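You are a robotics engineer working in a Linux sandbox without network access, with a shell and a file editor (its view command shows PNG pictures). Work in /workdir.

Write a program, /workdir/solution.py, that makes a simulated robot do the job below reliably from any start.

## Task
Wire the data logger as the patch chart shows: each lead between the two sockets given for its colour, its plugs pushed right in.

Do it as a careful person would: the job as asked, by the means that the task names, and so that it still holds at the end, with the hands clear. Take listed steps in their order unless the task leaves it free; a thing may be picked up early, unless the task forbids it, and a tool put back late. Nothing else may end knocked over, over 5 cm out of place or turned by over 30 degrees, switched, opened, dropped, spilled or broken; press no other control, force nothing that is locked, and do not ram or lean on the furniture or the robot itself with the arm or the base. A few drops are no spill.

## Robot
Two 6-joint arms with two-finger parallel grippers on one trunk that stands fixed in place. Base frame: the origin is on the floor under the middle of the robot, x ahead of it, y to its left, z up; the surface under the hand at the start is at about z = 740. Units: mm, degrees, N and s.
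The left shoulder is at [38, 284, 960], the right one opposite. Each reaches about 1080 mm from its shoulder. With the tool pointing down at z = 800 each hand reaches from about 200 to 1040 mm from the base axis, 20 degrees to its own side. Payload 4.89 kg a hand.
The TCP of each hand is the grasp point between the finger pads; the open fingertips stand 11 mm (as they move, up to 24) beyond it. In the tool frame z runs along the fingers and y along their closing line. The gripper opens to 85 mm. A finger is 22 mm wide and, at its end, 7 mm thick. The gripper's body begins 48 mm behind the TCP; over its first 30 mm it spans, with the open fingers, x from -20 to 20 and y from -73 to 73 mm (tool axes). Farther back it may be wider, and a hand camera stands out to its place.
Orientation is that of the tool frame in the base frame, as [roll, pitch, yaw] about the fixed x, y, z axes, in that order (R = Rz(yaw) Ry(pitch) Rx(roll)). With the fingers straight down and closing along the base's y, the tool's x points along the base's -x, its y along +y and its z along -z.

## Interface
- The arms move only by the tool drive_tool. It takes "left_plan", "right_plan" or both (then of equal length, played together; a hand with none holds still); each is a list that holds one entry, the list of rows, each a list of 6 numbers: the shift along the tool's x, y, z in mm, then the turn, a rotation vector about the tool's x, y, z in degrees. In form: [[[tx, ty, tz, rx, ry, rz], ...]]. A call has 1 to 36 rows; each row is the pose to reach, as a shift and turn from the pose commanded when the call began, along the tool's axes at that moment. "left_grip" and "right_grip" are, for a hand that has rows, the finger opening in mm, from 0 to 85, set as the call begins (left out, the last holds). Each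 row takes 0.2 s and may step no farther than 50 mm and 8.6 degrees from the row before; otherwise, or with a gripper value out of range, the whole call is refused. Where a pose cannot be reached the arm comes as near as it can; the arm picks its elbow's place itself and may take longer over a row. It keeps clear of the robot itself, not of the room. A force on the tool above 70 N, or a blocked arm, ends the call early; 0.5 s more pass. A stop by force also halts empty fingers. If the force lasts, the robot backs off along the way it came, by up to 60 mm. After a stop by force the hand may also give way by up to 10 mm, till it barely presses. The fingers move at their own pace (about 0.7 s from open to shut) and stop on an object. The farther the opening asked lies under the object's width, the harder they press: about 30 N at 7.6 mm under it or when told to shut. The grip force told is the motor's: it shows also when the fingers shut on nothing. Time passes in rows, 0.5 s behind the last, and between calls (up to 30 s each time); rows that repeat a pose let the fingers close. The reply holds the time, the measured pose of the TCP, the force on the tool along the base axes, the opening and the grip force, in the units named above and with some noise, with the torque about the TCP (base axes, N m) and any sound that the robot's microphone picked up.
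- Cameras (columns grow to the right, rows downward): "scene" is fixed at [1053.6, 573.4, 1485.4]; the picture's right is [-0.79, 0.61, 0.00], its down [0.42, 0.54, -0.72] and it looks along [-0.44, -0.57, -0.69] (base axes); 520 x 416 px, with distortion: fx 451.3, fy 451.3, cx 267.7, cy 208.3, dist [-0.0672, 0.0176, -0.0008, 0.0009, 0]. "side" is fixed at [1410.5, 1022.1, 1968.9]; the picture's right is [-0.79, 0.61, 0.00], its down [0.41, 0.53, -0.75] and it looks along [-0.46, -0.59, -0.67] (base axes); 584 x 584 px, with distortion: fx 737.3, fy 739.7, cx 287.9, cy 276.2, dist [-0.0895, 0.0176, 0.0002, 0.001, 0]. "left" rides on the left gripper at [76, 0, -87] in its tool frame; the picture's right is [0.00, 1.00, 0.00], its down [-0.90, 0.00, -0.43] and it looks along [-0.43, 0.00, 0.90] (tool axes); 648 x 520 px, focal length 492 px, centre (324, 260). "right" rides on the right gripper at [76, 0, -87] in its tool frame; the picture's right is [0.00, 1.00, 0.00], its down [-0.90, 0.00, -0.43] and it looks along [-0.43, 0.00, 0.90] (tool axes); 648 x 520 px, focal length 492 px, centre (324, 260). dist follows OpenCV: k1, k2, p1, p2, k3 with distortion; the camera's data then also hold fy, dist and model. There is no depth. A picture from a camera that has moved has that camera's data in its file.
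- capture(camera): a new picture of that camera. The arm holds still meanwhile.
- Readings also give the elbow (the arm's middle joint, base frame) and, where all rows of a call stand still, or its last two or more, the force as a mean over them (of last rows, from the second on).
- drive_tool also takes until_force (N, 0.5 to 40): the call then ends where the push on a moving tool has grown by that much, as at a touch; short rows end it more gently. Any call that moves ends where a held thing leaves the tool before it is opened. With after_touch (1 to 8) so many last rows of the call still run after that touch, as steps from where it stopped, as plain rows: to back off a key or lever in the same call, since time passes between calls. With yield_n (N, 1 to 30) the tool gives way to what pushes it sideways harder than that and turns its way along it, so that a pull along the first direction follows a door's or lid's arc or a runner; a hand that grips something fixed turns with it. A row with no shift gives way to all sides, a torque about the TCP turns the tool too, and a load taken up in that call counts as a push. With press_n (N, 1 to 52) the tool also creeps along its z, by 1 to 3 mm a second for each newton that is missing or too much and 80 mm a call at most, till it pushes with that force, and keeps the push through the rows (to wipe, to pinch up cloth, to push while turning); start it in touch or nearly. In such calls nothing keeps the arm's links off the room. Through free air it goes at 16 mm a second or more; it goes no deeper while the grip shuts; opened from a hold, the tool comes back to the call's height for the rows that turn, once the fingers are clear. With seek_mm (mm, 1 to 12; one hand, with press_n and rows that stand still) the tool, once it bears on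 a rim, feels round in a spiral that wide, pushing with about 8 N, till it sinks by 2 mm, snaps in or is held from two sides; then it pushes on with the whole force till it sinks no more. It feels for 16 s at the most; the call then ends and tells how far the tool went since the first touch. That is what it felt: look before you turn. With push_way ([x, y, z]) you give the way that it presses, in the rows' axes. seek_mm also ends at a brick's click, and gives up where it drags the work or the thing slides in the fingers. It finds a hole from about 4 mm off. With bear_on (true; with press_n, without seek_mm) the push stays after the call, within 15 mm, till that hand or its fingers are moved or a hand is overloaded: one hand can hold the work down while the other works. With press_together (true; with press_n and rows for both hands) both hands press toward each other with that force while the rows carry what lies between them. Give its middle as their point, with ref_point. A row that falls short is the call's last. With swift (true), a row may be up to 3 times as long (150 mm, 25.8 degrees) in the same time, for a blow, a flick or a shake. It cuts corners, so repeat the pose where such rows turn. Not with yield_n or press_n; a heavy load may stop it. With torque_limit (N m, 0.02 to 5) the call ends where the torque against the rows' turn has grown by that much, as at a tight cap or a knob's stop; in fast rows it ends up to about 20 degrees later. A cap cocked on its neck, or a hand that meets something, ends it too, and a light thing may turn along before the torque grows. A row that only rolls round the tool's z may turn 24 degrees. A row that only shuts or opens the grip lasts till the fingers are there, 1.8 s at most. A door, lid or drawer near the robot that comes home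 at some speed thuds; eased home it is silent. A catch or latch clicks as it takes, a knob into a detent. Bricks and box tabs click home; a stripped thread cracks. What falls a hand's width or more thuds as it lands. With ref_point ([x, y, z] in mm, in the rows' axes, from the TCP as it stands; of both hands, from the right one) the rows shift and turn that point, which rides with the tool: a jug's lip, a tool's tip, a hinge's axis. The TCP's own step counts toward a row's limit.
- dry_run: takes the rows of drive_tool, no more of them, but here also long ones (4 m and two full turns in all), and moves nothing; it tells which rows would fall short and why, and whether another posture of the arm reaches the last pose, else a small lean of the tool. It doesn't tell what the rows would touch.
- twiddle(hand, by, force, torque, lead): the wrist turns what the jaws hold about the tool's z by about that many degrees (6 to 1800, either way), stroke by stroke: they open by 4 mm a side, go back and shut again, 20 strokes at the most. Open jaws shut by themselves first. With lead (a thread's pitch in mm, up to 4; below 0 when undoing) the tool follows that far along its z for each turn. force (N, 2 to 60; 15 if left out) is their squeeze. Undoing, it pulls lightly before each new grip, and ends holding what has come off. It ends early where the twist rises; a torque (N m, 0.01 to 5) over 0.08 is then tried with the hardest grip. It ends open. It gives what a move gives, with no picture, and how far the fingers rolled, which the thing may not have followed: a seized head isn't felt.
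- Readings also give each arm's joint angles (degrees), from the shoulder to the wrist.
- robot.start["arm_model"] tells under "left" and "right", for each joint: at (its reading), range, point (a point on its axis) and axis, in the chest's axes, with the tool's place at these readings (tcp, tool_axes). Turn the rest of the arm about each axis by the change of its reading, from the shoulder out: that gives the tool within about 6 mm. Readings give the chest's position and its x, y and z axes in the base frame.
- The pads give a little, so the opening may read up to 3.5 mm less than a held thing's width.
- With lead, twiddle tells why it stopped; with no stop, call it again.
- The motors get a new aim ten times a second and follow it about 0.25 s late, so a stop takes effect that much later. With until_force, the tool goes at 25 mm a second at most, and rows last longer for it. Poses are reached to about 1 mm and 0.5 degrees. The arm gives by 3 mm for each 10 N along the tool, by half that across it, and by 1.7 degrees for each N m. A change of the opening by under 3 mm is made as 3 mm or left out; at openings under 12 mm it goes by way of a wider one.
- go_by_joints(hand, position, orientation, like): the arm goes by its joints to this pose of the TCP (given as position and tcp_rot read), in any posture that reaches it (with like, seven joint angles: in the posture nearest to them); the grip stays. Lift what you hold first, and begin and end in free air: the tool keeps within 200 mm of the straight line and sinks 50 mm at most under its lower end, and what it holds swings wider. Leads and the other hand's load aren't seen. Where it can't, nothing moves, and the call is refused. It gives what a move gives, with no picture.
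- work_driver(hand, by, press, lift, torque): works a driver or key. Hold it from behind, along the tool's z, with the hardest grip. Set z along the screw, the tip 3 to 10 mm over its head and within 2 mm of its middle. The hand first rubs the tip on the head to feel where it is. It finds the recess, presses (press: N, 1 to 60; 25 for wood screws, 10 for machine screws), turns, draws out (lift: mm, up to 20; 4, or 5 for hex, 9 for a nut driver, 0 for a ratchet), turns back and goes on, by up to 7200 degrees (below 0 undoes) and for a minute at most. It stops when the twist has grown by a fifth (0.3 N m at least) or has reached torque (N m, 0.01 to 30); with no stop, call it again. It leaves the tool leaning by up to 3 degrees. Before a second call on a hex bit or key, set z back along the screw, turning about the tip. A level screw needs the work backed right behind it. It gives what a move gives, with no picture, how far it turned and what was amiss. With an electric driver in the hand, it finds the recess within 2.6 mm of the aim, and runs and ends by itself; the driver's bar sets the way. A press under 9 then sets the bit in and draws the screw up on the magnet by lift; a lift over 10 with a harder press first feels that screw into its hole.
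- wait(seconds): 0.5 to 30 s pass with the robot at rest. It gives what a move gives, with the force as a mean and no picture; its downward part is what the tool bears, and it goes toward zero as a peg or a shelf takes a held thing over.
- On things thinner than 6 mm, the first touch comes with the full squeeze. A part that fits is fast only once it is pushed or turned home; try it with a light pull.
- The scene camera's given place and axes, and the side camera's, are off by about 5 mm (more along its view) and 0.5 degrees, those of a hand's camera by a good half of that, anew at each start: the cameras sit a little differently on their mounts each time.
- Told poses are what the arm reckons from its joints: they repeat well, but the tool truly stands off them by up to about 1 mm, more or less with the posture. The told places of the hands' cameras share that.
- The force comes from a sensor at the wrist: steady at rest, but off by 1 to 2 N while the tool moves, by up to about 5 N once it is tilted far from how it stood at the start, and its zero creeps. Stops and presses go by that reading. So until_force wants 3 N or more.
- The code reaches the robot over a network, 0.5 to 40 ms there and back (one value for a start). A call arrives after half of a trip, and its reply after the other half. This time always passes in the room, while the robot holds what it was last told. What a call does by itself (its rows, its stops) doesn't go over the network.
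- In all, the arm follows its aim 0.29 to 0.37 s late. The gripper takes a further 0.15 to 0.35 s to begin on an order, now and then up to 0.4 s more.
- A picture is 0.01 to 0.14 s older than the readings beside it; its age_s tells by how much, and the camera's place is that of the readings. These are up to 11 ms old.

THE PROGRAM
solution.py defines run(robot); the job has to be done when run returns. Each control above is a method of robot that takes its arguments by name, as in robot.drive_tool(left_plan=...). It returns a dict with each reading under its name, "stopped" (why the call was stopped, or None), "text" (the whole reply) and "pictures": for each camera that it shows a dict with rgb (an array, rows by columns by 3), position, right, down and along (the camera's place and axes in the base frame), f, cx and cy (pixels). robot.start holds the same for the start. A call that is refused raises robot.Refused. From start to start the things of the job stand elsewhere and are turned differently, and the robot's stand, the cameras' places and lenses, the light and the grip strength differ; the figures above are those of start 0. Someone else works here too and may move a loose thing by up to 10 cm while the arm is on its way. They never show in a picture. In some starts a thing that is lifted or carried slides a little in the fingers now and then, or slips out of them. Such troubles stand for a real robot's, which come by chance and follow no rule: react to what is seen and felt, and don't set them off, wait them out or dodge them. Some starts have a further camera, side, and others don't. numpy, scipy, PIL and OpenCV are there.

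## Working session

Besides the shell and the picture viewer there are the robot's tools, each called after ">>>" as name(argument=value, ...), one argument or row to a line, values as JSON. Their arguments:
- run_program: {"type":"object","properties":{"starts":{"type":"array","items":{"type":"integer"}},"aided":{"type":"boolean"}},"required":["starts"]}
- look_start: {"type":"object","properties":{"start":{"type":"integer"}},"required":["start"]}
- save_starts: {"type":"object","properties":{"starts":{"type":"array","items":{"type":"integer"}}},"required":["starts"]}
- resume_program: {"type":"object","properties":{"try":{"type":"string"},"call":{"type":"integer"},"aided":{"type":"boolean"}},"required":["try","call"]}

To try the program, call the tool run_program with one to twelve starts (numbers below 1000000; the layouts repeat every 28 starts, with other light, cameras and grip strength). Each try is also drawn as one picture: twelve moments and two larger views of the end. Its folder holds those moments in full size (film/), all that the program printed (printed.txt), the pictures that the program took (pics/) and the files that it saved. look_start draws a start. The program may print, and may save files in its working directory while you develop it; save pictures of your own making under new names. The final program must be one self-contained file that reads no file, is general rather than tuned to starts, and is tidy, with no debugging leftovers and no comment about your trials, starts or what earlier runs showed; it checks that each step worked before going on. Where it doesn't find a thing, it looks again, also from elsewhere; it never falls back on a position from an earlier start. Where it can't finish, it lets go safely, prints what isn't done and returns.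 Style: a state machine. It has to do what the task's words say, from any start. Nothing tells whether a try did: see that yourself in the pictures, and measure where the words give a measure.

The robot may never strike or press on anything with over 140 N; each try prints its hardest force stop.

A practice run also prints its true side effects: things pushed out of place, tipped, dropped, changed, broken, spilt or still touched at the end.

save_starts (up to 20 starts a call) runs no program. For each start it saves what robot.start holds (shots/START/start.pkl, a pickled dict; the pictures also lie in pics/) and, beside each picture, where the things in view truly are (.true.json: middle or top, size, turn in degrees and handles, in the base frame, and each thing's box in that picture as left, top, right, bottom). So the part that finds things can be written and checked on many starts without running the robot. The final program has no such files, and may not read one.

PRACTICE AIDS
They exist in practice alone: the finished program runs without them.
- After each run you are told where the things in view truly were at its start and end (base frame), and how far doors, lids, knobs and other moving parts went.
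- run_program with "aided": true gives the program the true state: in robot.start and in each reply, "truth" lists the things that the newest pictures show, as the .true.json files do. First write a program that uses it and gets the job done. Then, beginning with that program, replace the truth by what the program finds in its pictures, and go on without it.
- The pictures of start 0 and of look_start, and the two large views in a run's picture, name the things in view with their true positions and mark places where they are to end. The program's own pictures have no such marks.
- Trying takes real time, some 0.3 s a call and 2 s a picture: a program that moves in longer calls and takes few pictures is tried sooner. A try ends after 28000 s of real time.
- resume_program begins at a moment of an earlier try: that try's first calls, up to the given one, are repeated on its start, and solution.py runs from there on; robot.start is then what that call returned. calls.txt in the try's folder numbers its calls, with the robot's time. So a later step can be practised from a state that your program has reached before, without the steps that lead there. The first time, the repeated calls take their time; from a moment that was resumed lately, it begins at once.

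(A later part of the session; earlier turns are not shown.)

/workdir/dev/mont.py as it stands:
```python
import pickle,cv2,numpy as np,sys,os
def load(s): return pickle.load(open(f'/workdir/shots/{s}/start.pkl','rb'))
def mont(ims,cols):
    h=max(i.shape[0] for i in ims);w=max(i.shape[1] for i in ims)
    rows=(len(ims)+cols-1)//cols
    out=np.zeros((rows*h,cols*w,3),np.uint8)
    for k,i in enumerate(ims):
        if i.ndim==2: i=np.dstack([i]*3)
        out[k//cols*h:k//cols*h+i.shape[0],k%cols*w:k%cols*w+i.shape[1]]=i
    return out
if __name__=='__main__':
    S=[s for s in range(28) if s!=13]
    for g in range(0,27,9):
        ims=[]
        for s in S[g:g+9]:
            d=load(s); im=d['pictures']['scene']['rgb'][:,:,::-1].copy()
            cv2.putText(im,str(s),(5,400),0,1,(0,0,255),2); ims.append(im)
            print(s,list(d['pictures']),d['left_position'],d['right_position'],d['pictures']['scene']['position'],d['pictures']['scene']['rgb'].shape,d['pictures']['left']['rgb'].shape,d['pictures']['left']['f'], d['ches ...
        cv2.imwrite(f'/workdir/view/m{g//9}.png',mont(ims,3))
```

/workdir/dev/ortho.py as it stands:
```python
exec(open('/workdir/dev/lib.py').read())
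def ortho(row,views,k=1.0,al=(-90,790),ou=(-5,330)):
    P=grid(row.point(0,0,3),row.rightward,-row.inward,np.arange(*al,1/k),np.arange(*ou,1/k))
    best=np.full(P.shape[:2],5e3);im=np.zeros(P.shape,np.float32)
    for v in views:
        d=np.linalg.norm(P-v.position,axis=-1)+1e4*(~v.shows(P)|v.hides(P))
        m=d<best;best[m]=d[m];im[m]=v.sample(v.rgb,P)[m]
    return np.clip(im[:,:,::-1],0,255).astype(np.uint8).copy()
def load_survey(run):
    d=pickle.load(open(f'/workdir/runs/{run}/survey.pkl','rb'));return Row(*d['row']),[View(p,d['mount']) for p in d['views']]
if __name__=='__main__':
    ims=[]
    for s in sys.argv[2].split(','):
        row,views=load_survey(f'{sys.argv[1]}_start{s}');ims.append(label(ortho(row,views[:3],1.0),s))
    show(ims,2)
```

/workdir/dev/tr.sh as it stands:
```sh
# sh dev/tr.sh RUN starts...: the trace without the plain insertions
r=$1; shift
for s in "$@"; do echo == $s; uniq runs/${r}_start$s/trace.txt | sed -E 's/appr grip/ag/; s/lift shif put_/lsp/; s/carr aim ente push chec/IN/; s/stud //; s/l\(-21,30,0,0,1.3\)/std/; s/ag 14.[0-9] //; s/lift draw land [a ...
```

>>> run_program(
  starts=[0,1,4,6,7,11,14,15,16,18,19,20],
  aided=true,
)

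```text
start 0: the program ran to its end; ended at 1126 s after 489 calls; force stops 0; side effects: none; picture: runs/018_start0/film.png
truly, at the start (base frame, mm): green lead middle [940.0, 157.0, 743.0]; green plug middle [974.0, 39.0, 747.0], turned -178.0 degrees; green plug middle [922.0, 39.0, 747.0], turned -176.0 degrees; yellow lead middle [877.0, 190.0, 742.0]; yellow plug middle [879.0, 77.0, 747.0], turned 165.0 degrees; yellow plug middle [828.0, 72.0, 747.0], turned 170.0 degrees; blue lead middle [771.0, 100.0, 743.0]; blue plug middle [767.0, -21.0, 747.0], turned 165.0 degrees; blue plug middle [716.0, -8.0, 747.0], turned 165.0 degrees; red lead middle [667.0, 112.0, 743.0]; red plug middle [665.0, -9.0, 747.0], turned 166.0 degrees; red plug middle [614.0, 3.0, 747.0], turned 166.0 degrees; purple lead middle [548.0, 83.0, 743.0]; purple plug middle [572.0, -36.0, 747.0], turned 179.0 degrees; purple plug middle [520.0, -35.0, 747.0], turned 179.0 degrees; orange lead middle [496.0, 181.0, 743.0]
truly, at the end (base frame, mm): green lead middle [765.0, -17.0, 767.0]; green plug middle [894.0, -83.0, 772.0], turned -179.0 degrees; green plug middle [650.0, -83.0, 772.0], turned 180.0 degrees; yellow lead middle [854.0, 28.0, 754.0]; yellow plug middle [936.0, -83.0, 772.0], turned -180.0 degrees; yellow plug middle [776.0, -83.0, 772.0], turned 180.0 degrees; blue lead middle [771.0, 28.0, 754.0]; blue plug middle [852.0, -83.0, 772.0], turned -180.0 degrees; blue plug middle [692.0, -83.0, 772.0], turned 180.0 degrees; red lead middle [856.0, -3.0, 771.0]; red plug middle [734.0, -83.0, 772.0], turned 180.0 degrees; red plug middle [978.0, -83.0, 772.0], turned -180.0 degrees; purple lead middle [486.0, 33.0, 755.0]; purple plug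 middle [524.0, -83.0, 772.0], turned -180.0 degrees; purple plug middle [447.0, -83.0, 772.0], turned 180.0 degrees; orange lead middle [504.0, 23.0, 761.0]
seated 14 picks 18 sim 1125.6 real 1454

start 1: the program ran to its end; ended at 968 s after 414 calls; force stops 0; side effects: none; picture: runs/018_start1/film.png
truly, at the start (base frame, mm): green lead middle [900.0, 208.0, 741.0]; green plug middle [966.0, 106.0, 747.0], turned -160.0 degrees; green plug middle [917.0, 88.0, 747.0], turned -160.0 degrees; yellow lead middle [869.0, 118.0, 743.0]; yellow plug middle [912.0, 2.0, 747.0], turned 178.0 degrees; yellow plug middle [860.0, 4.0, 747.0], turned 178.0 degrees; blue lead middle [696.0, 115.0, 744.0]; blue plug middle [779.0, 27.0, 747.0], turned -154.0 degrees; blue plug middle [734.0, 0.0, 747.0], turned -149.0 degrees; red lead middle [670.0, 120.0, 746.0]; red plug middle [683.0, -1.0, 747.0], turned 173.0 degrees; red plug middle [631.0, 6.0, 747.0], turned 174.0 degrees; purple lead middle [589.0, 140.0, 743.0]; purple plug middle [573.0, 20.0, 747.0], turned 160.0 degrees; purple plug middle [524.0, 38.0, 747.0], turned 160.0 degrees; orange lead middle [428.0, 159.0, 743.0]
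truly, at the end (base frame, mm): green lead middle [767.0, 7.0, 770.0]; green plug middle [650.0, -83.0, 772.0], turned -180.0 degrees; green plug middle [894.0, -83.0, 772.0], turned -180.0 degrees; yellow lead middle [846.0, 27.0, 755.0]; yellow plug middle [936.0, -83.0, 772.0], turned -180.0 degrees; yellow plug middle [776.0, -83.0, 772.0], turned 180.0 degrees; blue lead middle [772.0, 28.0, 755.0]; blue plug middle [852.0, -83.0, 772.0], turned -180.0 degrees; blue plug middle [692.0, -83.0, 772.0], turned 180.0 degrees; red lead middle [862.0, -20.0, 768.0]; red plug middle [734.0, -83.0, 772.0], turned 0.0 degrees; red plug middle [978.0, -83.0, 772.0], turned 0.0 degrees; purple lead middle [487.0, 33.0, 755.0]; purple plug middle [524.0, -83.0, 772.0], turned 180.0 degrees; purple plug middle [447.0, -83.0, 772.0], turned 180.0 degrees; orange lead middle [504.0, 22.0, 761.0]
seated 14 picks 14 sim 968.1 real 1277

start 4: the program ran to its end; ended at 1613 s after 722 calls; force stops 0; side effects: none; picture: runs/018_start4/film.png
truly, at the start (base frame, mm): green lead middle [1011.0, 26.0, 743.0]; green plug middle [1023.0, -94.0, 747.0], turned 173.0 degrees; green plug middle [971.0, -88.0, 747.0], turned 173.0 degrees; yellow lead middle [906.0, -2.0, 743.0]; yellow plug middle [926.0, -121.0, 747.0], turned 177.0 degrees; yellow plug middle [874.0, -119.0, 747.0], turned 177.0 degrees; blue lead middle [720.0, -3.0, 746.0]; blue plug middle [813.0, -55.0, 747.0], turned -145.0 degrees; blue plug middle [773.0, -130.0, 747.0], turned -155.0 degrees; red lead middle [711.0, -16.0, 744.0]; red plug middle [717.0, -144.0, 747.0], turned 178.0 degrees; red plug middle [671.0, -122.0, 747.0], turned 175.0 degrees; purple lead middle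 [592.0, 46.0, 743.0]; purple plug middle [630.0, -69.0, 747.0], turned -174.0 degrees; purple plug middle [578.0, -74.0, 747.0], turned -174.0 degrees; orange lead middle [518.0, 1.0, 743.0]
truly, at the end (base frame, mm): green lead middle [822.0, -87.0, 760.0]; green plug middle [944.0, -183.0, 772.0], turned 180.0 degrees; green plug middle [700.0, -183.0, 772.0], turned 180.0 degrees; yellow lead middle [908.0, -73.0, 758.0]; yellow plug middle [986.0, -182.0, 772.0], turned -180.0 degrees; yellow plug middle [826.0, -183.0, 772.0], turned 180.0 degrees; blue lead middle [828.0, -73.0, 753.0]; blue plug middle [902.0, -183.0, 772.0], turned -180.0 degrees; blue plug middle [742.0, -183.0, 772.0], turned 180.0 degrees; red lead middle [907.0, -87.0, 759.0]; red plug middle [1028.0, -183.0, 772.0], turned -180.0 degrees; red plug middle [784.0, -183.0, 772.0], turned 180.0 degrees; purple lead middle [536.0, -67.0, 756.0]; purple plug middle [574.0, -183.0, 772.0], turned 180.0 degrees; purple plug middle [497.0, -183.0, 772.0], turned -180.0 degrees; orange lead middle [556.0, -78.0, 756.0]
seated 14 picks 21 sim 1612.6 real 1944

start 6: the program ran to its end; ended at 1338 s after 546 calls; force stops 0; side effects: none; picture: runs/018_start6/film.png
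truly, at the start (base frame, mm): green lead middle [1040.0, 184.0, 743.0]; green plug middle [1015.0, 66.0, 747.0], turned 156.0 degrees; green plug middle [967.0, 87.0, 747.0], turned 156.0 degrees; yellow lead middle [904.0, 176.0, 743.0]; yellow plug middle [890.0, 56.0, 747.0], turned 161.0 degrees; yellow plug middle [841.0, 73.0, 747.0], turned 161.0 degrees; blue lead middle [738.0, 136.0, 743.0]; blue plug middle [768.0, 19.0, 747.0], turned -178.0 degrees; blue plug middle [716.0, 17.0, 747.0], turned -178.0 degrees; red lead middle [616.0, 148.0, 743.0]; red plug middle [668.0, 37.0, 747.0], turned -167.0 degrees; red plug middle [618.0, 28.0, 747.0], turned -170.0 degrees; purple lead middle [573.0, 150.0, 746.0]; purple plug middle [573.0, 26.0, 747.0], turned 172.0 degrees; purple plug middle [523.0, 43.0, 747.0], turned 166.0 degrees; orange lead middle [504.0, 134.0, 744.0]
truly, at the end (base frame, mm): green lead middle [772.0, 64.0, 760.0]; green plug middle [894.0, -33.0, 772.0], turned 180.0 degrees; green plug middle [650.0, -33.0, 772.0], turned 180.0 degrees; yellow lead middle [856.0, 78.0, 755.0]; yellow plug middle [936.0, -33.0, 772.0], turned -180.0 degrees; yellow plug middle [776.0, -33.0, 772.0], turned 180.0 degrees; blue lead middle [771.0, 78.0, 754.0]; blue plug middle [852.0, -33.0, 772.0], turned -180.0 degrees; blue plug middle [692.0, -33.0, 772.0], turned 180.0 degrees; red lead middle [863.0, 60.0, 762.0]; red plug middle [978.0, -33.0, 772.0], turned -180.0 degrees; red plug middle [734.0, -33.0, 772.0], turned -179.0 degrees; purple lead middle [485.0, 83.0, 755.0]; purple plug middle [524.0, -33.0, 772.0], turned 180.0 degrees; purple plug middle [447.0, -33.0, 772.0], turned -180.0 degrees; orange lead middle [511.0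, 64.0, 766.0]
seated 14 picks 18 sim 1338.2 real 1705

start 7: the program ran to its end; ended at 1458 s after 660 calls; force stops 0; side effects: none; picture: runs/018_start7/film.png
truly, at the start (base frame, mm): green lead middle [976.0, 18.0, 743.0]; green plug middle [1025.0, -92.0, 747.0], turned -166.0 degrees; green plug middle [974.0, -104.0, 747.0], turned -167.0 degrees; yellow lead middle [921.0, 18.0, 745.0]; yellow plug middle [924.0, -105.0, 747.0], turned 171.0 degrees; yellow plug middle [876.0, -92.0, 747.0], turned 171.0 degrees; blue lead middle [862.0, 44.0, 744.0]; blue plug middle [810.0, -65.0, 747.0], turned 141.0 degrees; blue plug middle [768.0, -33.0, 747.0], turned 141.0 degrees; red lead middle [701.0, -15.0, 743.0]; red plug middle [739.0, -130.0, 747.0], turned -174.0 degrees; red plug middle [687.0, -135.0, 747.0], turned -174.0 degrees; purple lead middle [565.0, -3.0, 743.0]; purple plug middle [607.0, -116.0, 747.0], turned -172.0 degrees; purple plug middle [556.0, -123.0, 747.0], turned -172.0 degrees; orange lead middle [482.0, -9.0, 743.0]
truly, at the end (base frame, mm): green lead middle [824.0, -89.0, 770.0]; green plug middle [700.0, -183.0, 772.0], turned 142.0 degrees; green plug middle [944.0, -183.0, 772.0], turned -180.0 degrees; yellow lead middle [908.0, -73.0, 752.0]; yellow plug middle [986.0, -183.0, 772.0], turned -180.0 degrees; yellow plug middle [826.0, -183.0, 772.0], turned 180.0 degrees; blue lead middle [820.0, -86.0, 760.0]; blue plug middle [902.0, -183.0, 772.0], turned 0.0 degrees; blue plug middle [742.0, -183.0, 772.0], turned 0.0 degrees; red lead middle [920.0, -126.0, 770.0]; red plug middle [1028.0, -182.0, 772.0], turned -179.0 degrees; red plug middle [784.0, -183.0, 772.0], turned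 179.0 degrees; purple lead middle [536.0, -66.0, 755.0]; purple plug middle [574.0, -183.0, 772.0], turned -180.0 degrees; purple plug middle [497.0, -183.0, 772.0], turned 180.0 degrees; orange lead middle [554.0, -77.0, 761.0]
seated 14 picks 25 sim 1458.3 real 1790

start 11: the program ran to its end; ended at 1479 s after 597 calls; force stops 0; side effects: none; picture: runs/018_start11/film.png
truly, at the start (base frame, mm): green lead middle [909.0, 118.0, 743.0]; green plug middle [991.0, 29.0, 747.0], turned -150.0 degrees; green plug middle [946.0, 2.0, 747.0], turned -150.0 degrees; yellow lead middle [824.0, 152.0, 744.0]; yellow plug middle [883.0, 33.0, 747.0], turned -163.0 degrees; yellow plug middle [830.0, 46.0, 747.0], turned -156.0 degrees; blue lead middle [761.0, 141.0, 744.0]; blue plug middle [790.0, 25.0, 747.0], turned -176.0 degrees; blue plug middle [739.0, 22.0, 747.0], turned -178.0 degrees; red lead middle [617.0, 113.0, 744.0]; red plug middle [684.0, 11.0, 747.0], turned -158.0 degrees; red plug middle [634.0, -7.0, 747.0], turned -161.0 degrees; purple lead middle [551.0, 99.0, 744.0]; purple plug middle [578.0, -14.0, 747.0], turned -177.0 degrees; purple plug middle [526.0, -24.0, 747.0], turned -180.0 degrees; orange lead middle [413.0, 110.0, 743.0]
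truly, at the end (base frame, mm): green lead middle [774.0, 15.0, 764.0]; green plug middle [894.0, -83.0, 772.0], turned -180.0 degrees; green plug middle [650.0, -83.0, 772.0], turned 180.0 degrees; yellow lead middle [852.0, 28.0, 754.0]; yellow plug middle [936.0, -83.0, 772.0], turned -180.0 degrees; yellow plug middle [776.0, -83.0, 772.0], turned 180.0 degrees; blue lead middle [770.0, 29.0, 758.0]; blue plug middle [852.0, -83.0, 772.0], turned 171.0 degrees; blue plug middle [692.0, -83.0, 772.0], turned 180.0 degrees; red lead middle [859.0, 13.0, 759.0]; red plug middle [978.0, -83.0, 772.0], turned -180.0 degrees; red plug middle [734.0, -83.0, 772.0], turned 180.0 degrees; purple lead middle [488.0, 33.0, 755.0]; purple plug middle [524.0, -83.0, 772.0], turned -180.0 degrees; purple plug middle [447.0, -83.0, 772.0], turned -180.0 degrees; orange lead middle [505.0, 23.0, 759.0]
seated 14 picks 20 sim 1478.9 real 1873

start 14: the program ran to its end; ended at 1147 s after 478 calls; force stops 0; side effects: none; picture: runs/018_start14/film.png
truly, at the start (base frame, mm): green lead middle [982.0, 139.0, 743.0]; green plug middle [996.0, 19.0, 747.0], turned 174.0 degrees; green plug middle [944.0, 24.0, 747.0], turned 174.0 degrees; yellow lead middle [857.0, 171.0, 743.0]; yellow plug middle [867.0, 50.0, 747.0], turned 173.0 degrees; yellow plug middle [816.0, 57.0, 747.0], turned 173.0 degrees; blue lead middle [788.0, 204.0, 743.0]; blue plug middle [769.0, 85.0, 747.0], turned 158.0 degrees; blue plug middle [721.0, 104.0, 747.0], turned 158.0 degrees; red lead middle [730.0, 138.0, 744.0]; red plug middle [715.0, 18.0, 747.0], turned 161.0 degrees; red plug middle [666.0, 35.0, 747.0], turned 161.0 degrees; purple lead middle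 [599.0, 185.0, 743.0]; purple plug middle [580.0, 65.0, 747.0], turned 158.0 degrees; purple plug middle [531.0, 85.0, 747.0], turned 158.0 degrees; orange lead middle [423.0, 167.0, 743.0]
truly, at the end (base frame, mm): green lead middle [774.0, 65.0, 762.0]; green plug middle [894.0, -33.0, 772.0], turned -180.0 degrees; green plug middle [650.0, -33.0, 772.0], turned 180.0 degrees; yellow lead middle [855.0, 78.0, 754.0]; yellow plug middle [936.0, -32.0, 772.0], turned -180.0 degrees; yellow plug middle [776.0, -33.0, 772.0], turned 180.0 degrees; blue lead middle [771.0, 78.0, 756.0]; blue plug middle [852.0, -33.0, 772.0], turned -180.0 degrees; blue plug middle [692.0, -33.0, 772.0], turned 180.0 degrees; red lead middle [856.0, 64.0, 758.0]; red plug middle [978.0, -33.0, 772.0], turned -180.0 degrees; red plug middle [734.0, -33.0, 772.0], turned 180.0 degrees; purple lead middle [487.0, 83.0, 755.0]; purple plug middle [524.0, -33.0, 772.0], turned 180.0 degrees; purple plug middle [447.0, -33.0, 772.0], turned 180.0 degrees; orange lead middle [505.0, 73.0, 759.0]
seated 14 picks 16 sim 1147.3 real 1455

start 15: the program ran to its end; ended at 979 s after 441 calls; force stops 0; side effects: none; picture: runs/018_start15/film.png
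truly, at the start (base frame, mm): green lead middle [913.0, 145.0, 743.0]; green plug middle [998.0, 59.0, 747.0], turned -148.0 degrees; green plug middle [954.0, 31.0, 747.0], turned -147.0 degrees; yellow lead middle [908.0, 155.0, 746.0]; yellow plug middle [890.0, 39.0, 747.0], turned 157.0 degrees; yellow plug middle [839.0, 52.0, 747.0], turned 156.0 degrees; blue lead middle [747.0, 112.0, 743.0]; blue plug middle [776.0, -5.0, 747.0], turned -179.0 degrees; blue plug middle [724.0, -6.0, 747.0], turned -179.0 degrees; red lead middle [633.0, 139.0, 743.0]; red plug middle [666.0, 19.0, 747.0], turned -173.0 degrees; red plug middle [617.0, 22.0, 747.0], turned -178.0 degrees; purple lead middle [552.0, 129.0, 743.0]; purple plug middle [572.0, 7.0, 747.0], turned 179.0 degrees; purple plug middle [522.0, 16.0, 747.0], turned 177.0 degrees; orange lead middle [437.0, 161.0, 743.0]
truly, at the end (base frame, mm): green lead middle [782.0, 10.0, 770.0]; green plug middle [650.0, -83.0, 772.0], turned 180.0 degrees; green plug middle [894.0, -83.0, 772.0], turned 180.0 degrees; yellow lead middle [856.0, 27.0, 753.0]; yellow plug middle [936.0, -83.0, 772.0], turned -180.0 degrees; yellow plug middle [776.0, -83.0, 772.0], turned 180.0 degrees; blue lead middle [772.0, 28.0, 755.0]; blue plug middle [852.0, -83.0, 772.0], turned -180.0 degrees; blue plug middle [692.0, -83.0, 772.0], turned 180.0 degrees; red lead middle [853.0, -5.0, 770.0]; red plug middle [734.0, -83.0, 772.0], turned 180.0 degrees; red plug middle [978.0, -83.0, 772.0], turned -180.0 degrees; purple lead middle [487.0, 33.0, 755.0]; purple plug middle [524.0, -83.0, 772.0], turned -180.0 degrees; purple plug middle [447.0, -83.0, 772.0], turned 180.0 degrees; orange lead middle [504.0, 22.0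, 761.0]
seated 14 picks 15 sim 979.2 real 1255

start 16: the program ran to its end; ended at 1168 s after 506 calls; force stops 0; side effects: none; picture: runs/018_start16/film.png
truly, at the start (base frame, mm): green lead middle [997.0, 139.0, 743.0]; green plug middle [1032.0, 23.0, 747.0], turned -176.0 degrees; green plug middle [980.0, 19.0, 747.0], turned -176.0 degrees; yellow lead middle [865.0, 148.0, 743.0]; yellow plug middle [878.0, 28.0, 747.0], turned 174.0 degrees; yellow plug middle [826.0, 33.0, 747.0], turned 174.0 degrees; blue lead middle [733.0, 140.0, 743.0]; blue plug middle [766.0, 24.0, 747.0], turned -177.0 degrees; blue plug middle [714.0, 21.0, 747.0], turned -177.0 degrees; red lead middle [649.0, 155.0, 743.0]; red plug middle [670.0, 36.0, 747.0], turned 177.0 degrees; red plug middle [618.0, 38.0, 747.0], turned 177.0 degrees; purple lead middle [490.0, 150.0, 744.0]; purple plug middle [558.0, 50.0, 747.0], turned -157.0 degrees; purple plug middle [510.0, 30.0, 747.0], turned -158.0 degrees; orange lead middle [439.0, 163.0, 744.0]
truly, at the end (base frame, mm): green lead middle [781.0, 63.0, 774.0]; green plug middle [894.0, -33.0, 772.0], turned 180.0 degrees; green plug middle [650.0, -33.0, 772.0], turned 180.0 degrees; yellow lead middle [855.0, 77.0, 753.0]; yellow plug middle [936.0, -33.0, 772.0], turned -180.0 degrees; yellow plug middle [776.0, -33.0, 772.0], turned 180.0 degrees; blue lead middle [773.0, 78.0, 754.0]; blue plug middle [852.0, -33.0, 772.0], turned -180.0 degrees; blue plug middle [692.0, -33.0, 772.0], turned 180.0 degrees; red lead middle [853.0, 49.0, 768.0]; red plug middle [734.0, -33.0, 772.0], turned 180.0 degrees; red plug middle [978.0, -33.0, 772.0], turned -180.0 degrees; purple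 lead middle [485.0, 83.0, 754.0]; purple plug middle [524.0, -33.0, 772.0], turned -180.0 degrees; purple plug middle [447.0, -33.0, 772.0], turned 180.0 degrees; orange lead middle [505.0, 72.0, 761.0]
seated 14 picks 17 sim 1167.8 real 1492

start 18: the program ran to its end; ended at 948 s after 435 calls; force stops 0; side effects: none; picture: runs/018_start18/film.png
truly, at the start (base frame, mm): green lead middle [1022.0, 129.0, 743.0]; green plug middle [1002.0, 10.0, 747.0], turned 158.0 degrees; green plug middle [953.0, 30.0, 747.0], turned 158.0 degrees; yellow lead middle [875.0, 181.0, 742.0]; yellow plug middle [873.0, 60.0, 747.0], turned 167.0 degrees; yellow plug middle [823.0, 71.0, 747.0], turned 167.0 degrees; blue lead middle [731.0, 138.0, 743.0]; blue plug middle [762.0, 21.0, 747.0], turned -178.0 degrees; blue plug middle [710.0, 19.0, 747.0], turned -178.0 degrees; red lead middle [645.0, 114.0, 743.0]; red plug middle [673.0, -4.0, 747.0], turned -179.0 degrees; red plug middle [621.0, -5.0, 747.0], turned -179.0 degrees; purple lead middle [551.0, 96.0, 743.0]; purple plug middle [577.0, -22.0, 747.0], turned -180.0 degrees; purple plug middle [525.0, -22.0, 747.0], turned 180.0 degrees; orange lead middle [452.0, 97.0, 743.0]
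truly, at the end (base frame, mm): green lead middle [782.0, 13.0, 771.0]; green plug middle [894.0, -83.0, 772.0], turned 180.0 degrees; green plug middle [650.0, -83.0, 772.0], turned 180.0 degrees; yellow lead middle [855.0, 27.0, 753.0]; yellow plug middle [936.0, -83.0, 772.0], turned -180.0 degrees; yellow plug middle [776.0, -83.0, 772.0], turned 180.0 degrees; blue lead middle [772.0, 28.0, 755.0]; blue plug middle [852.0, -83.0, 772.0], turned -180.0 degrees; blue plug middle [692.0, -83.0, 772.0], turned 180.0 degrees; red lead middle [854.0, -2.0, 768.0]; red plug middle [734.0, -83.0, 772.0], turned 180.0 degrees; red plug middle [978.0, -83.0, 772.0], turned -180.0 degrees; purple lead middle [486.0, 33.0, 754.0]; purple plug middle [524.0, -83.0, 772.0], turned -180.0 degrees; purple plug middle [447.0, -83.0, 772.0], turned 180.0 degrees; orange lead middle [505.0, 23.0, 758.0]
seated 14 picks 15 sim 948.3 real 1256

start 19: the program ran to its end; ended at 1272 s after 548 calls; force stops 0; side effects: none; picture: runs/018_start19/film.png
truly, at the start (base frame, mm): green lead middle [1022.0, 243.0, 743.0]; green plug middle [1017.0, 122.0, 747.0], turned 165.0 degrees; green plug middle [967.0, 136.0, 747.0], turned 165.0 degrees; yellow lead middle [836.0, 217.0, 744.0]; yellow plug middle [906.0, 112.0, 747.0], turned -158.0 degrees; yellow plug middle [854.0, 103.0, 747.0], turned -156.0 degrees; blue lead middle [767.0, 226.0, 744.0]; blue plug middle [782.0, 112.0, 747.0], turned 174.0 degrees; blue plug middle [731.0, 105.0, 747.0], turned 173.0 degrees; red lead middle [668.0, 199.0, 743.0]; red plug middle [690.0, 80.0, 747.0], turned 178.0 degrees; red plug middle [638.0, 82.0, 747.0], turned 178.0 degrees; purple lead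 middle [526.0, 194.0, 743.0]; purple plug middle [570.0, 82.0, 747.0], turned -171.0 degrees; purple plug middle [518.0, 73.0, 747.0], turned -171.0 degrees; orange lead middle [447.0, 201.0, 743.0]
truly, at the end (base frame, mm): green lead middle [773.0, 106.0, 770.0]; green plug middle [650.0, 17.0, 772.0], turned 180.0 degrees; green plug middle [894.0, 17.0, 772.0], turned -180.0 degrees; yellow lead middle [855.0, 127.0, 753.0]; yellow plug middle [936.0, 17.0, 772.0], turned -180.0 degrees; yellow plug middle [776.0, 17.0, 772.0], turned 180.0 degrees; blue lead middle [787.0, 125.0, 757.0]; blue plug middle [852.0, 17.0, 772.0], turned -180.0 degrees; blue plug middle [692.0, 17.0, 772.0], turned 180.0 degrees; red lead middle [867.0, 106.0, 761.0]; red plug middle [978.0, 17.0, 772.0], turned -180.0 degrees; red plug middle [734.0, 17.0, 772.0], turned 180.0 degrees; purple lead middle [487.0, 133.0, 755.0]; purple plug middle [524.0, 17.0, 772.0], turned -180.0 degrees; purple plug middle [447.0, 17.0, 772.0], turned 180.0 degrees; orange lead middle [506.0, 123.0, 759.0]
seated 14 picks 20 sim 1271.9 real 1651

start 20: the program ran to its end; ended at 2076 s after 912 calls; force stops 0; side effects: none; picture: runs/018_start20/film.png
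truly, at the start (base frame, mm): green lead middle [935.0, 105.0, 741.0]; green plug middle [966.0, -12.0, 747.0], turned -178.0 degrees; green plug middle [914.0, -14.0, 747.0], turned -177.0 degrees; yellow lead middle [927.0, -14.0, 743.0]; yellow plug middle [952.0, -132.0, 747.0], turned 180.0 degrees; yellow plug middle [900.0, -132.0, 747.0], turned 180.0 degrees; blue lead middle [779.0, 40.0, 743.0]; blue plug middle [819.0, -72.0, 747.0], turned -170.0 degrees; blue plug middle [768.0, -82.0, 747.0], turned -175.0 degrees; red lead middle [702.0, -2.0, 743.0]; red plug middle [731.0, -120.0, 747.0], turned -172.0 degrees; red plug middle [678.0, -122.0, 747.0], turned 179.0 degrees; purple lead middle [598.0, 24.0, 743.0]; purple plug middle [619.0, -95.0, 747.0], turned 178.0 degrees; purple plug middle [567.0, -93.0, 747.0], turned 178.0 degrees; orange lead middle [462.0, -6.0, 743.0]
truly, at the end (base frame, mm): green lead middle [827.0, -87.0, 760.0]; green plug middle [944.0, -183.0, 772.0], turned -180.0 degrees; green plug middle [700.0, -183.0, 772.0], turned 180.0 degrees; yellow lead middle [910.0, -100.0, 762.0]; yellow plug middle [826.0, -183.0, 772.0], turned 180.0 degrees; yellow plug middle [986.0, -183.0, 772.0], turned -180.0 degrees; blue lead middle [821.0, -73.0, 754.0]; blue plug middle [902.0, -183.0, 772.0], turned -180.0 degrees; blue plug middle [742.0, -183.0, 772.0], turned 180.0 degrees; red lead middle [907.0, -86.0, 758.0]; red plug middle [1028.0, -183.0, 772.0], turned -180.0 degrees; red plug middle [784.0, -183.0, 772.0], turned 180.0 degrees; purple lead middle [537.0, -67.0, 755.0]; purple plug middle [574.0, -183.0, 772.0], turned 180.0 degrees; purple plug middle [497.0, -183.0, 772.0], turned 180.0 degrees; orange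 lead middle [556.0, -77.0, 760.0]
seated 14 picks 28 sim 2076.0 real 2391
```

```bash
cd /workdir && cp solution.py dev/solution_018.py && rm -rf dev/src_018 && cp -r src dev/src_018 && sh dev/tr.sh 018 0 1 4 6 7 11 14 15 16 18 19 20 | cut -c1-140 | grep -v '^find read'
```

```text
== 0
#19 ~ blue(213,62,-14): 
#21 ~ green(56,122,4): std>(50,182,0) lsp 
#40 4 yellow(151,160,-11): std H(114,115,0) IN 0.2 surv ybrgpoG 
#107 6 blue(263,76,-15): std H(214,130,0) IN -0.2 surv brgpoG 
#224 2 green(15,154,82): l(-25,40,-30,14,5.0)>(17,231,65) ag 0.0 let_ 
#236 2 green(15,154,82): l(-100,8,0,0,0.2)>(6,215,65) ag 2.9 lsp 
#275 7 green(3,158,69): l(-21,30,-45,0,1.3)>(42,155,35) lsp 
#321 ~ orange(503,144,-22): 
#372 12 orange(551,164,-22): std H(373,115,0) IN -0.3 surv oG 
== 1
#19 ~ red(296,82,-6): 
#21 ~ yellow(118,87,-2): 
#23 3 blue(196,111,29): std H(190,100,0) IN 0.0 surv byrgpoG 
#89 4 yellow(118,87,-2): std H(122,130,0) IN 0.1 surv yrgpoG 
#127 1 yellow(127,140,25): std lift IN 0.1 surv rgpoG sear 
#254 ~ orange(524,124,-0): 
#302 12 orange(576,124,0): std H(373,115,0) IN 0.1 surv oG 
== 4
#19 ~ yellow(154,63,-3): std>(145,199,15) lsp 
#38 ~ yellow(195,165,-30): std>(149,199,15) lsp 
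#57 ~ yellow(194,168,-27): l(-12,22,0,0,1.3)>(149,199,15) lsp 
#76 ~ yellow(195,169,-27): l(-25,30,0,0,5.0) H(294,145,0) IN 0.0 surv brygopG 
#116 ~ red(269,69,-6): 
#120 6 blue(289,154,-43): l(-21,30,0,0,5.0) lift IN -0.3 surv roygpG 
#147 ~ green(5,88,-6): 
#149 ~ yellow(213,150,-39): l(-70,8,0,0,0.2)>(162,199,15) ag 3.2 lsp 
#167 ~ yellow(112,133,-2): l(-21,50,30,0,1.3)>(44,187,35) lsp 
#186 5 red(359,62,-18): std H(188,100,0) IN -0.1 surv rygopG 
#226 0 red(194,99,11): r(-21,22,-15,0,1.3) lift IN -1.0 surv ygopG 
#264 4 yellow(161,197,21): std H(122,100,0) IN -0.0 surv ygopG 
#303 1 yellow(110,93,15): std>(294,134,0) lsp 
#322 1 yellow(290,134,-2): r(-21,30,0,0,1.3) lift IN -0.7 surv gopG 
#356 2 green(54,166,13): l(-21,30,15,0,1.3) H(248,130,0) IN -0.1 surv gopG sear 
#400 2 green(247,142,5): sear 
#410 2 green(243,139,3): sear 
#414 2 green(246,138,9): sear 
#418 2 green(245,132,15): sear 
#428 2 green(247,142,4): sear 
#438 2 green(246,139,6): sear 
#442 2 green(246,138,8): sear 
#446 2 green(245,132,13): sear 
#456 2 green(247,141,5): sear 
#466 2 green(244,139,3): sear 
#470 2 green(246,138,8): sear 
#474 2 green(245,132,15): sear 
#484 2 green(245,142,6): sear 
#494 2 green(243,139,3): sear 
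#498 2 green(246,138,8): sear 
#502 2 green(245,132,15): sear 
#512 2 green(247,142,5): 
#514 ~ purple(398,114,6): l(-12,30,0,0,1.3)>(409,183,15) lsp 
#533 ~ purple(450,113,8): 
#535 12 orange(536,66,-0): l(-25,40,-15,0,1.3) lift IN -0.0 
#586 10 purple(398,160,10): l(-21,30,0,0,5.0) H(566,130,0) IN -0.2 surv pGg 
#667 13 grey(711,77,-32): std lift IN -0.3 surv g sear 
#690 2 green(243,137,27): l(-25,22,15,0,1.3) lift IN -0.3 insp fini
== 6
#19 ~ blue(211,52,2): 
#21 1 yellow(89,89,-18): l(-25,30,0,0,1.3) lift IN 0.0 
#69 6 blue(262,50,2): std H(166,100,0) IN -0.1 surv brgpoG 
#107 3 blue(165,108,10): sear 
#113 3 blue(166,109,17): sear 
#117 3 blue(157,138,166): l(-25,30,0,0,5.0) ag 3.2 let_ 
#156 ~ green(12,121,-23): 
#158 0 red(310,71,13): std H(208,130,0) IN -0.1 surv rgpoG 
#198 5 red(204,144,-9): l(16,8,0,0,1.3)>(181,203,35) ag 6.4 lsp 
#246 7 green(12,120,-23): l(-21,40,30,0,1.3) H(224,130,0) IN -0.5 surv gpoG 
#288 2 green(231,144,12): l(16,8,0,0,1.3)>(298,134,0) ag 6.4 lsp 
#335 ~ orange(562,80,-32): sear sear 
#341 ~ orange(516,55,-31): std H(323,130,0) IN -0.0 surv poG 
#380 ~ orange(520,46,-55): l(-21,30,-15,0,1.3)>(535,215,-15) lsp 
#426 12 orange(560,206,-94): std H(373,115,0) IN -0.0 surv oG 
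#489 9 grey(655,99,13): l(-21,15,0,0,1.3) lift IN -0.1 
#512 13 grey(706,84,11): 
== 7
#19 ~ green(53,78,13): l(-21,50,15,0,1.3)>(58,187,35) lsp 
#38 1 yellow(104,90,-1): l(-21,40,15,0,1.3)>(86,75,35) lsp 
#57 1 yellow(95,73,0): l(-21,40,15,0,1.3)>(86,75,35) lsp 
#76 1 yellow(98,74,-1): l(-12,50,15,0,1.3)>(80,75,35) lsp 
#95 1 yellow(88,74,5): l(-21,30,30,0,1.3)>(82,75,35) lsp 
#114 4 yellow(153,88,-4): std H(146,130,0) IN -0.0 surv ybrgpoG 
#152 1 yellow(95,121,37): std>(159,91,35) lsp 
#171 1 yellow(154,90,35): r(-21,22,-30,0,1.3) lift IN -0.7 surv brgpoG 
#212 ~ red(288,53,6): 
#216 6 blue(276,168,-70): l(-21,15,-30,0,1.3) lift IN 0.2 
#240 3 blue(246,130,-28): sear sear sear sear sear 
#279 ~ green(70,165,1): 
#281 5 red(340,48,6): std H(188,130,0) IN -0.0 surv rgpoG 
#321 0 red(180,75,51): l(-110,8,0,0,0.2)>(319,102,0) ag 2.6 lsp 
#339 0 red(252,101,24): l(-60,8,0,0,0.2)>(320,102,0) ag 3.2 lsp 
#357 0 red(318,93,-44): r(-21,15,0,0,1.3) lift IN -0.8 surv gpoG 
#390 2 green(13,134,2): l(-21,50,30,14,1.3)>(158,214,0) lsp 
#432 7 green(157,212,-8): r(16,8,0,0,1.3)>(296,135,-15) ag 6.4 lsp 
#453 7 green(289,135,-75): l(-21,15,0,0,1.3) lift IN 0.1 surv poG 
#482 ~ orange(523,53,-0): std>(547,167,-15) lsp 
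#545 12 orange(564,132,4): std H(373,115,0) IN -0.1 surv oG 
== 11
#19 ~ red(292,95,22): 
#21 ~ yellow(147,129,22): 
#25 6 blue(239,104,2): std H(214,130,0) IN -0.1 surv byrgpoG 
#63 ~ yellow(201,97,11): l(-21,30,0,0,5.0) lift IN -0.1 surv yrgpoG 
#90 ~ green(30,86,30): std H(114,115,0) IN -0.1 surv yrgpoG 
#157 ~ green(30,85,31): l(23,30,0,0,1.3)>(61,183,15) ag 6.5 lsp 
#176 5 red(343,76,19): std H(148,130,0) IN -0.3 surv rgpoG 
#217 0 red(157,79,46): l(-21,30,0,0,5.0) ag 19.6 let_ 
#227 0 red(156,80,40): l(-21,22,0,0,1.3) ag 19.6 let_ 
#237 0 red(152,81,51): l(-80,8,0,0,0.2)>(171,214,0) ag 2.5 lsp sear unpl draw land red(140,130,0) IN -0.4 surv rgpoG 
#305 0 red(144,136,-2): l(-12,30,0,0,1.3)>(151,215,-15) lsp 
#353 2 green(-4,138,4): l(-21,30,15,0,1.3) H(276,130,0) IN -0.2 surv gpoG 
#392 7 green(280,133,-47): l(-21,30,0,0,5.0) lift IN -0.2 surv poG 
#417 ~ orange(508,86,15): std>(548,182,0) lsp 
#436 ~ orange(504,150,33): 
#482 12 orange(558,75,22): std H(373,115,0) IN -0.0 surv oG 
== 14
#19 ~ green(34,57,-5): 
#69 ~ green(-18,52,-5): 
#71 ~ blue(211,118,-22): 
#75 ~ green(35,57,-6): 
#77 5 red(314,69,-20): std H(124,115,0) IN -0.1 surv rbpgoG 
#144 6 blue(243,133,-13): std H(214,145,0) IN -0.1 surv bgpoG 
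#184 3 blue(196,143,41): std lift IN -0.6 surv gpoG sear 
#213 2 green(-17,52,-6): l(-150,30,20,0,0.2)>(-23,151,65) ag 2.7 lsp 
#231 2 green(-7,118,43): std H(292,130,0) IN -0.0 surv gpoG 
#268 7 green(282,132,-50): l(-21,30,15,0,5.0) lift IN -0.2 surv poG 
#293 ~ orange(530,81,-0): std>(546,182,0) lsp 
#312 ~ orange(530,171,23): 
#360 12 orange(581,111,19): l(-21,30,-15,0,1.3) H(373,115,0) IN -0.2 surv oG 
== 15
#19 ~ blue(202,78,1): std>(210,150,0) lsp 
#38 4 yellow(141,136,-24): std H(106,100,0) IN -0.1 surv ybrgpoG 
#104 6 blue(252,80,10): std H(206,130,0) IN -0.1 surv brgpoG 
#173 ~ green(21,115,33): 
#275 ~ orange(511,127,1): 
#326 12 orange(563,125,1): std H(373,115,0) IN -0.1 surv oG 
== 16
#19 ~ blue(212,56,3): std lift IN -0.0 
#67 6 blue(264,53,3): std H(190,130,0) IN -0.5 surv brgpoG 
#133 ~ green(-4,51,5): l(-21,40,15,0,1.3)>(14,139,35) lsp 
#152 ~ green(34,118,-18): 
#204 2 green(-54,57,-1): l(-21,40,30,14,1.3)>(-40,183,65) lsp 
#223 2 green(-40,179,57): std H(276,130,0) IN -0.7 surv gpoG 
#261 7 green(270,142,-52): l(-21,30,0,0,5.0) lift IN -0.3 surv poG 
#286 ~ orange(523,76,-3): l(-21,30,-15,0,1.3)>(545,182,0) lsp 
#305 11 purple(473,83,27): std H(323,115,0) IN -0.1 surv poG 
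#371 12 orange(552,186,-78): sear sear 
#387 12 orange(554,186,-78): std H(405,100,0) IN 0.3 surv oG 
== 18
#19 4 yellow(156,154,-13): std ag 13.9 lift IN 0.1 
#43 1 yellow(105,143,-12): l(-21,30,-15,0,1.3) ag 13.9 lift IN 0.2 surv brgpoG 
#70 6 blue(268,102,2): std ag 13.9 lift IN 0.1 
#93 3 blue(215,104,3): l(-21,15,15,0,1.3) ag 13.9 lift IN 0.1 surv rgpoG 
#120 ~ green(26,113,-21): l(-21,40,30,0,1.3)>(31,151,15) ag 13.9 lsp 
#139 5 red(305,79,1): std ag 13.9 lift IN 0.1 
#160 0 red(357,78,1): std ag 13.9 lift IN -0.1 surv gpoG 
#190 2 green(-25,94,-6): l(-21,40,30,0,1.3) ag 13.9 H(300,130,0) IN -0.4 surv gpoG 
#231 7 green(290,140,-56): std ag 13.9 lift IN 0.1 surv poG 
#260 ~ orange(520,59,-9): 
#264 11 purple(453,61,0): std ag 13.9 lift IN 0.2 
#287 10 purple(401,61,0): std ag 13.9 lift IN 0.2 surv oG 
#313 12 orange(571,68,-9): std ag 13.9 H(373,115,0) IN 0.1 surv oG 
#353 8 orange(386,121,46): std ag 13.9 lift IN -0.0 surv G 
#378 9 grey(637,94,-6): std ag 13.9 lift IN 0.1 
#401 13 grey(689,96,-6): std ag 13.9 lift IN -0.4 insp fini
== 19
#19 ~ yellow(122,85,23): std>(142,183,15) lsp 
#38 ~ red(287,62,-2): std>(295,150,0) lsp 
#57 ~ red(276,138,32): l(-21,30,30,0,5.0) H(174,100,0) IN -0.2 surv byprgoG 
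#96 ~ yellow(144,161,97): l(-21,30,-30,0,1.3) lift IN -0.0 surv yrgpoG 
#124 1 yellow(111,172,94): l(-70,8,180,0,0.2)>(93,71,15) ag 3.2 lsp 
#143 1 yellow(78,74,30): l(-21,15,-15,0,1.3) H(106,130,0) IN -1.1 surv yrgpoG 
#182 4 yellow(151,95,-27): l(23,8,0,0,1.3)>(114,134,0) ag 6.4 lsp 
#228 5 red(336,78,21): std H(164,130,0) IN -0.6 surv rgpoG 
#266 0 red(166,136,29): l(23,8,0,0,1.3)>(166,215,15) appr 
#272 0 red(163,134,21): l(-70,20,0,0,0.2)>(164,215,15) ag 2.0 lsp 
#296 0 red(189,212,-86): 
#298 ~ green(11,118,-15): 
#300 0 red(190,212,-86): l(-21,22,0,0,5.0) lift IN -1.3 surv gpoG 
#327 2 green(11,118,-12): l(-21,30,30,0,1.3) lift IN -1.0 
#375 ~ orange(525,63,-11): sear 
#379 ~ orange(526,63,-9): std lift IN 0.3 
#402 10 purple(407,65,9): std lift IN 0.1 surv oG sear 
#429 12 orange(577,72,-10): std H(373,115,0) IN -0.0 surv oG 
#492 9 grey(647,52,28): l(-21,15,0,0,1.3) lift IN -0.2 
#517 13 grey(694,28,27): l(-21,30,0,0,5.0) lift IN 0.4 insp fini
== 20
#27 ~ blue(208,111,11): 
#29 ~ green(114,168,3): 
#33 1 yellow(76,50,-0): sear sear 
#39 1 yellow(76,50,-0): l(-21,50,30,0,1.3)>(178,171,35) lsp 
#58 1 yellow(128,51,-0): l(-12,30,15,0,1.3)>(135,75,35) lsp sear sear sear 
#83 1 yellow(139,69,14): sear sear 
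#89 1 yellow(139,69,17): 
#93 1 yellow(140,69,14): std>(129,75,35) lsp 
#112 1 yellow(133,65,14): sear 
#116 1 yellow(133,65,13): l(-12,40,0,0,1.3)>(132,75,35) lsp 
#135 ~ grey(76,114,-17): 
#137 1 yellow(135,65,13): l(-12,22,15,0,1.3)>(132,75,35) lsp 
#156 4 yellow(202,140,5): l(-21,30,0,0,5.0) H(146,100,0) IN -0.0 surv ybrgpoG 
#197 1 yellow(127,60,56): sear 
#201 1 yellow(127,61,57): sear 
#205 1 yellow(127,60,56): l(-21,30,-15,0,1.3)>(135,75,35) lsp 
#224 1 yellow(152,49,34): sear 
#228 1 yellow(152,49,33): sear 
#238 1 yellow(152,49,34): r(-21,30,-30,0,1.3) lift IN 0.1 surv brgpoG 
#277 ~ red(296,63,7): 
#281 6 blue(259,101,5): sear 
#334 5 red(350,61,-1): std H(180,130,0) IN -0.0 surv rgpoG 
#372 0 red(181,140,8): sear 
#382 0 red(182,141,9): sear sear unpl draw land red(172,130,0) IN -0.3 surv rgpoG sear 
#452 0 red(177,139,9): l(-12,22,30,14,1.3)>(360,118,0) appr 
#458 0 red(176,136,9): sear 
#462 0 red(226,198,-118): sear 
#466 0 red(177,136,12): l(-80,8,0,0,0.2)>(316,87,-15) ag 1.5 let_ 
#477 0 red(176,136,8): r(-21,15,-30,0,5.0) let_ 
#489 0 red(159,125,36): sear 
#501 0 red(156,117,37): l(-12,30,0,14,1.3)>(318,102,0) lsp 
#520 0 red(326,90,-30): r(-21,15,0,0,1.3) lift carr take put_ unpl draw land red(188,130,0) IN -0.4 surv rgpoG 
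#576 0 red(192,141,10): sear 
#580 ~ red(192,141,10): sear 
#584 ~ red(192,141,10): l(16,8,0,0,1.3)>(180,203,35) ag 6.5 lsp 
#603 2 green(62,175,39): std H(292,130,0) IN -0.2 surv gpoGr 
#670 ~ orange(529,62,6): l(16,8,0,0,1.3)>(556,151,15) ag 6.5 lsp 
#689 ~ orange(509,105,24): std lift IN -0.0 
#740 12 orange(579,60,9): std H(373,115,0) IN -0.1 surv oGr 
#781 8 orange(374,126,48): l(-21,30,0,0,5.0) lift IN -0.0 surv Gr 
#856 0 red(148,185,64): l(-12,30,-15,0,1.3)>(288,167,15) lsp 
#875 0 red(272,159,27): r(-21,15,-30,0,1.3) lift IN -0.7 insp fini
```

```bash
cd /workdir && cat dev/pic.py dev/sheet.py dev/lib.py | head -90; ls runs/018_start4/pics | sed -n 60,100p | tr '\n' ' '; grep -n -A12 "^   #400 " runs/018_start4/log.txt | cut -c1-160 | head -40
```

```text
# python dev/pic.py RUN n1,n2 [scale] [crop x0,y0,x1,y1]: pictures of calls, with the held plug / plug drawn
exec(open('/workdir/dev/lib.py').read())
run=sys.argv[1];S=snaps(run);k=float(sys.argv[3]) if len(sys.argv)>3 else 1
crop=[int(x) for x in sys.argv[4].split(',')] if len(sys.argv)>4 else None
ims=[]
for n in map(int,sys.argv[2].split(',')):
    s=next((s for s in S if s['n']>=n),S[-1]);v=runview(run,n,s);im=cv2.resize(bgr(v),None,fx=k,fy=k,interpolation=cv2.INTER_CUBIC)
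    if s['state'] in('aim','grip') and s['held']: draw(im,Pose(*s['pose']).holding(Plug(*s['held'])),v,k=k)
    elif s['state']=='approach': draw(im,Plug(*s['pick']),v,k=k)
    elif s['plug']: draw(im,Plug(*s['plug']),v,k=k)
    if s['state']=='aim':
        row=Row(s['row_here'],s['row'][1])
        for p in v.project(row.sockets): cv2.drawMarker(im,tuple(np.round((p+.5)*k-.5).astype(int)),(0,255,0),0,8,1)
    if crop: im=im[int(crop[1]*k):int(crop[3]*k),int(crop[0]*k):int(crop[2]*k)].copy()
    ims.append(label(im,f"#{n} {s['state']} socket {s['socket']}"))
show(ims,min(len(ims),3 if len(ims)!=4 else 2))
# python dev/sheet.py RUN a-b|n1,n2 [al0,al1] [scale] [states]: rectified pictures of the bench
exec(open('/workdir/dev/ortho.py').read().split("if __name__")[0])
run=sys.argv[1];S=snaps(run);caps=[int(x) for x in re.findall(r'#(\d+) capture',open(f'/workdir/runs/{run}/log.txt').read())]
al=tuple(map(float,sys.argv[3].split(','))) if len(sys.argv)>3 else (-90,400);k=float(sys.argv[4]) if len(sys.argv)>4 else 0.9
states=sys.argv[5].split(',') if len(sys.argv)>5 else ('survey','put_down','study','find_rest','search','land')
st=lambda n:next((s for s in S if s['n']>=n),S[-1])
if '-' in sys.argv[2]:
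    a,b=map(int,sys.argv[2].split('-'));ns=[n for n in caps if a<=n<=b and st(n)['state'] in states]
else: ns=list(map(int,sys.argv[2].split(',')))
ims=[]
for n in ns:
    s=st(n);v=runview(run,n,dict(s,vwidth=85 if s['state']!='land' else 14));im=ortho(Row(*s['row']),[v],k,al,(-5,380))
    if (im.max(axis=2)>0).mean()>0.25: ims.append(label(im,f"#{n} {s['state']}"))
show(ims[:20],max(1,int(1850/ims[0].shape[1])));print(len(ims))
import glob,pickle,time,json,sys
sys.path.insert(0,'/workdir/dev')
from mont import mont,load
for _f in sorted(glob.glob('/workdir/src/*.py')): exec(compile(open(_f).read(),_f,'exec'))
np.set_printoptions(precision=2,suppress=True,linewidth=200)
def bgr(v): return np.clip(v.rgb[:,:,::-1],0,255).astype(np.uint8).copy()
def truth(s): return [t for t in json.load(open(f'/workdir/shots/{s}/pics/000_scene.true.json'))['things'] if 'plug' in t['name']]
def survey(s):
    f,y,m=pickle.load(open('/workdir/dev/cal006.pkl','rb'))[s]
    return Row(f,y),[View(p,m) for p in pickle.load(open(f'/workdir/runs/006_start{s}/pics.pkl','rb'))]
def draw(im,plug,view,col=(255,0,255),text=None,k=1):
    px,n=outline(plug,view)
    for p in px: cv2.circle(im,tuple(np.round((p+0.5)*k-0.5).astype(int)),1,col,-1)
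    if text: cv2.putText(im,text,tuple((view.project(plug.at(-50))*k).astype(int)),0,0.45,(0,0,0),3);cv2.putText(im,text,tuple((view.project(plug.at(-50))*k).astype(int)),0,0.45,(255,255,255),1)
def show(ims,cols,name='a'): cv2.imwrite(f'/workdir/view/{name}.png',mont(ims,cols))
import os,re
def runview(run,n,snap):
    """the picture of call n (or the last one before)"""
    caps=[int(x) for x in re.findall(r'#(\d+) capture',open(f'/workdir/runs/{run}/log.txt').read())]
    files=sorted((f for f in glob.glob(f'/workdir/runs/{run}/pics/*.png') if not os.path.basename(f).startswith('000')),key=lambda f:int(os.path.basename(f).split('_')[0]))
    files=files[len(files)-len(caps):] if len(files)>len(caps) else files
    f=[files[sum(c<=n for c in caps)-1]]
    p=json.load(open(f[0][:-4]+'.json'));p['rgb']=cv2.imread(f[0])[:,:,::-1]
    return View(p,snap['mount'],snap.get('vwidth',snap['width']))
def snaps(run): return pickle.load(open(f'/workdir/runs/{run}/snap.pkl','rb'))
def label(im,text,y=16,col=(0,255,255)):
    cv2.putText(im,text,(4,y),0,0.5,(0,0,0),3);cv2.putText(im,text,(4,y),0,0.5,col,1);return im
101_left.png 105_left.json 105_left.png 115_left.json 115_left.png 128_left.json 128_left.png 138_left.json 138_left.png 141_left.json 141_left.png 143_left.json 143_left.png 145_left.json 145_left.png 148_left.json 148_left.png 150_left.json 150_left.png 152_left.json 152_left.png 154_left.json 154_left.png 159_left.json 159_left.png 166_left.json 166_left.png 173_left.json 173_left.png 176_left.json 176_left.png 178_left.json 178_left.png 180_left.json 180_left.png 182_left.json 182_left.png 184_left.json 184_left.png 187_left.json 187_left.png 663:   #400 capture
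664-   loose orange(484,66,-0) orange(536,66,-0) green(247,142,5) purple(449,108,6) purple(397,114,6) grey(663,51,-29) grey(708,75,-28) contacts ['yellow/red', 
665-[choose] t=970.2
666-=== socket 2 green seat
667-[study] t=970.2
668-   #401 t973.2 l rows7 {'left_grip': 85.0} [777.9, 35.9, 863.3] f [0.93, -0.42, 0.48] w 85.2 0.1
669-   #402 capture
670-[choose] t=973.2
671-[search] t=973.2
672-   #403 t976.3 l rows8 {'left_grip': 85.0} [780.6, 59.1, 895.1] f [0.67, -1.15, 0.91] w 85.2 0.1
673-   #404 capture
674-   #405 t979.5 l rows8 {'left_grip': 85.0} [971.2, 59.4, 894.4] f [1.42, -1.12, 0.52] w 85.2 0.1
675-   #406 capture
```

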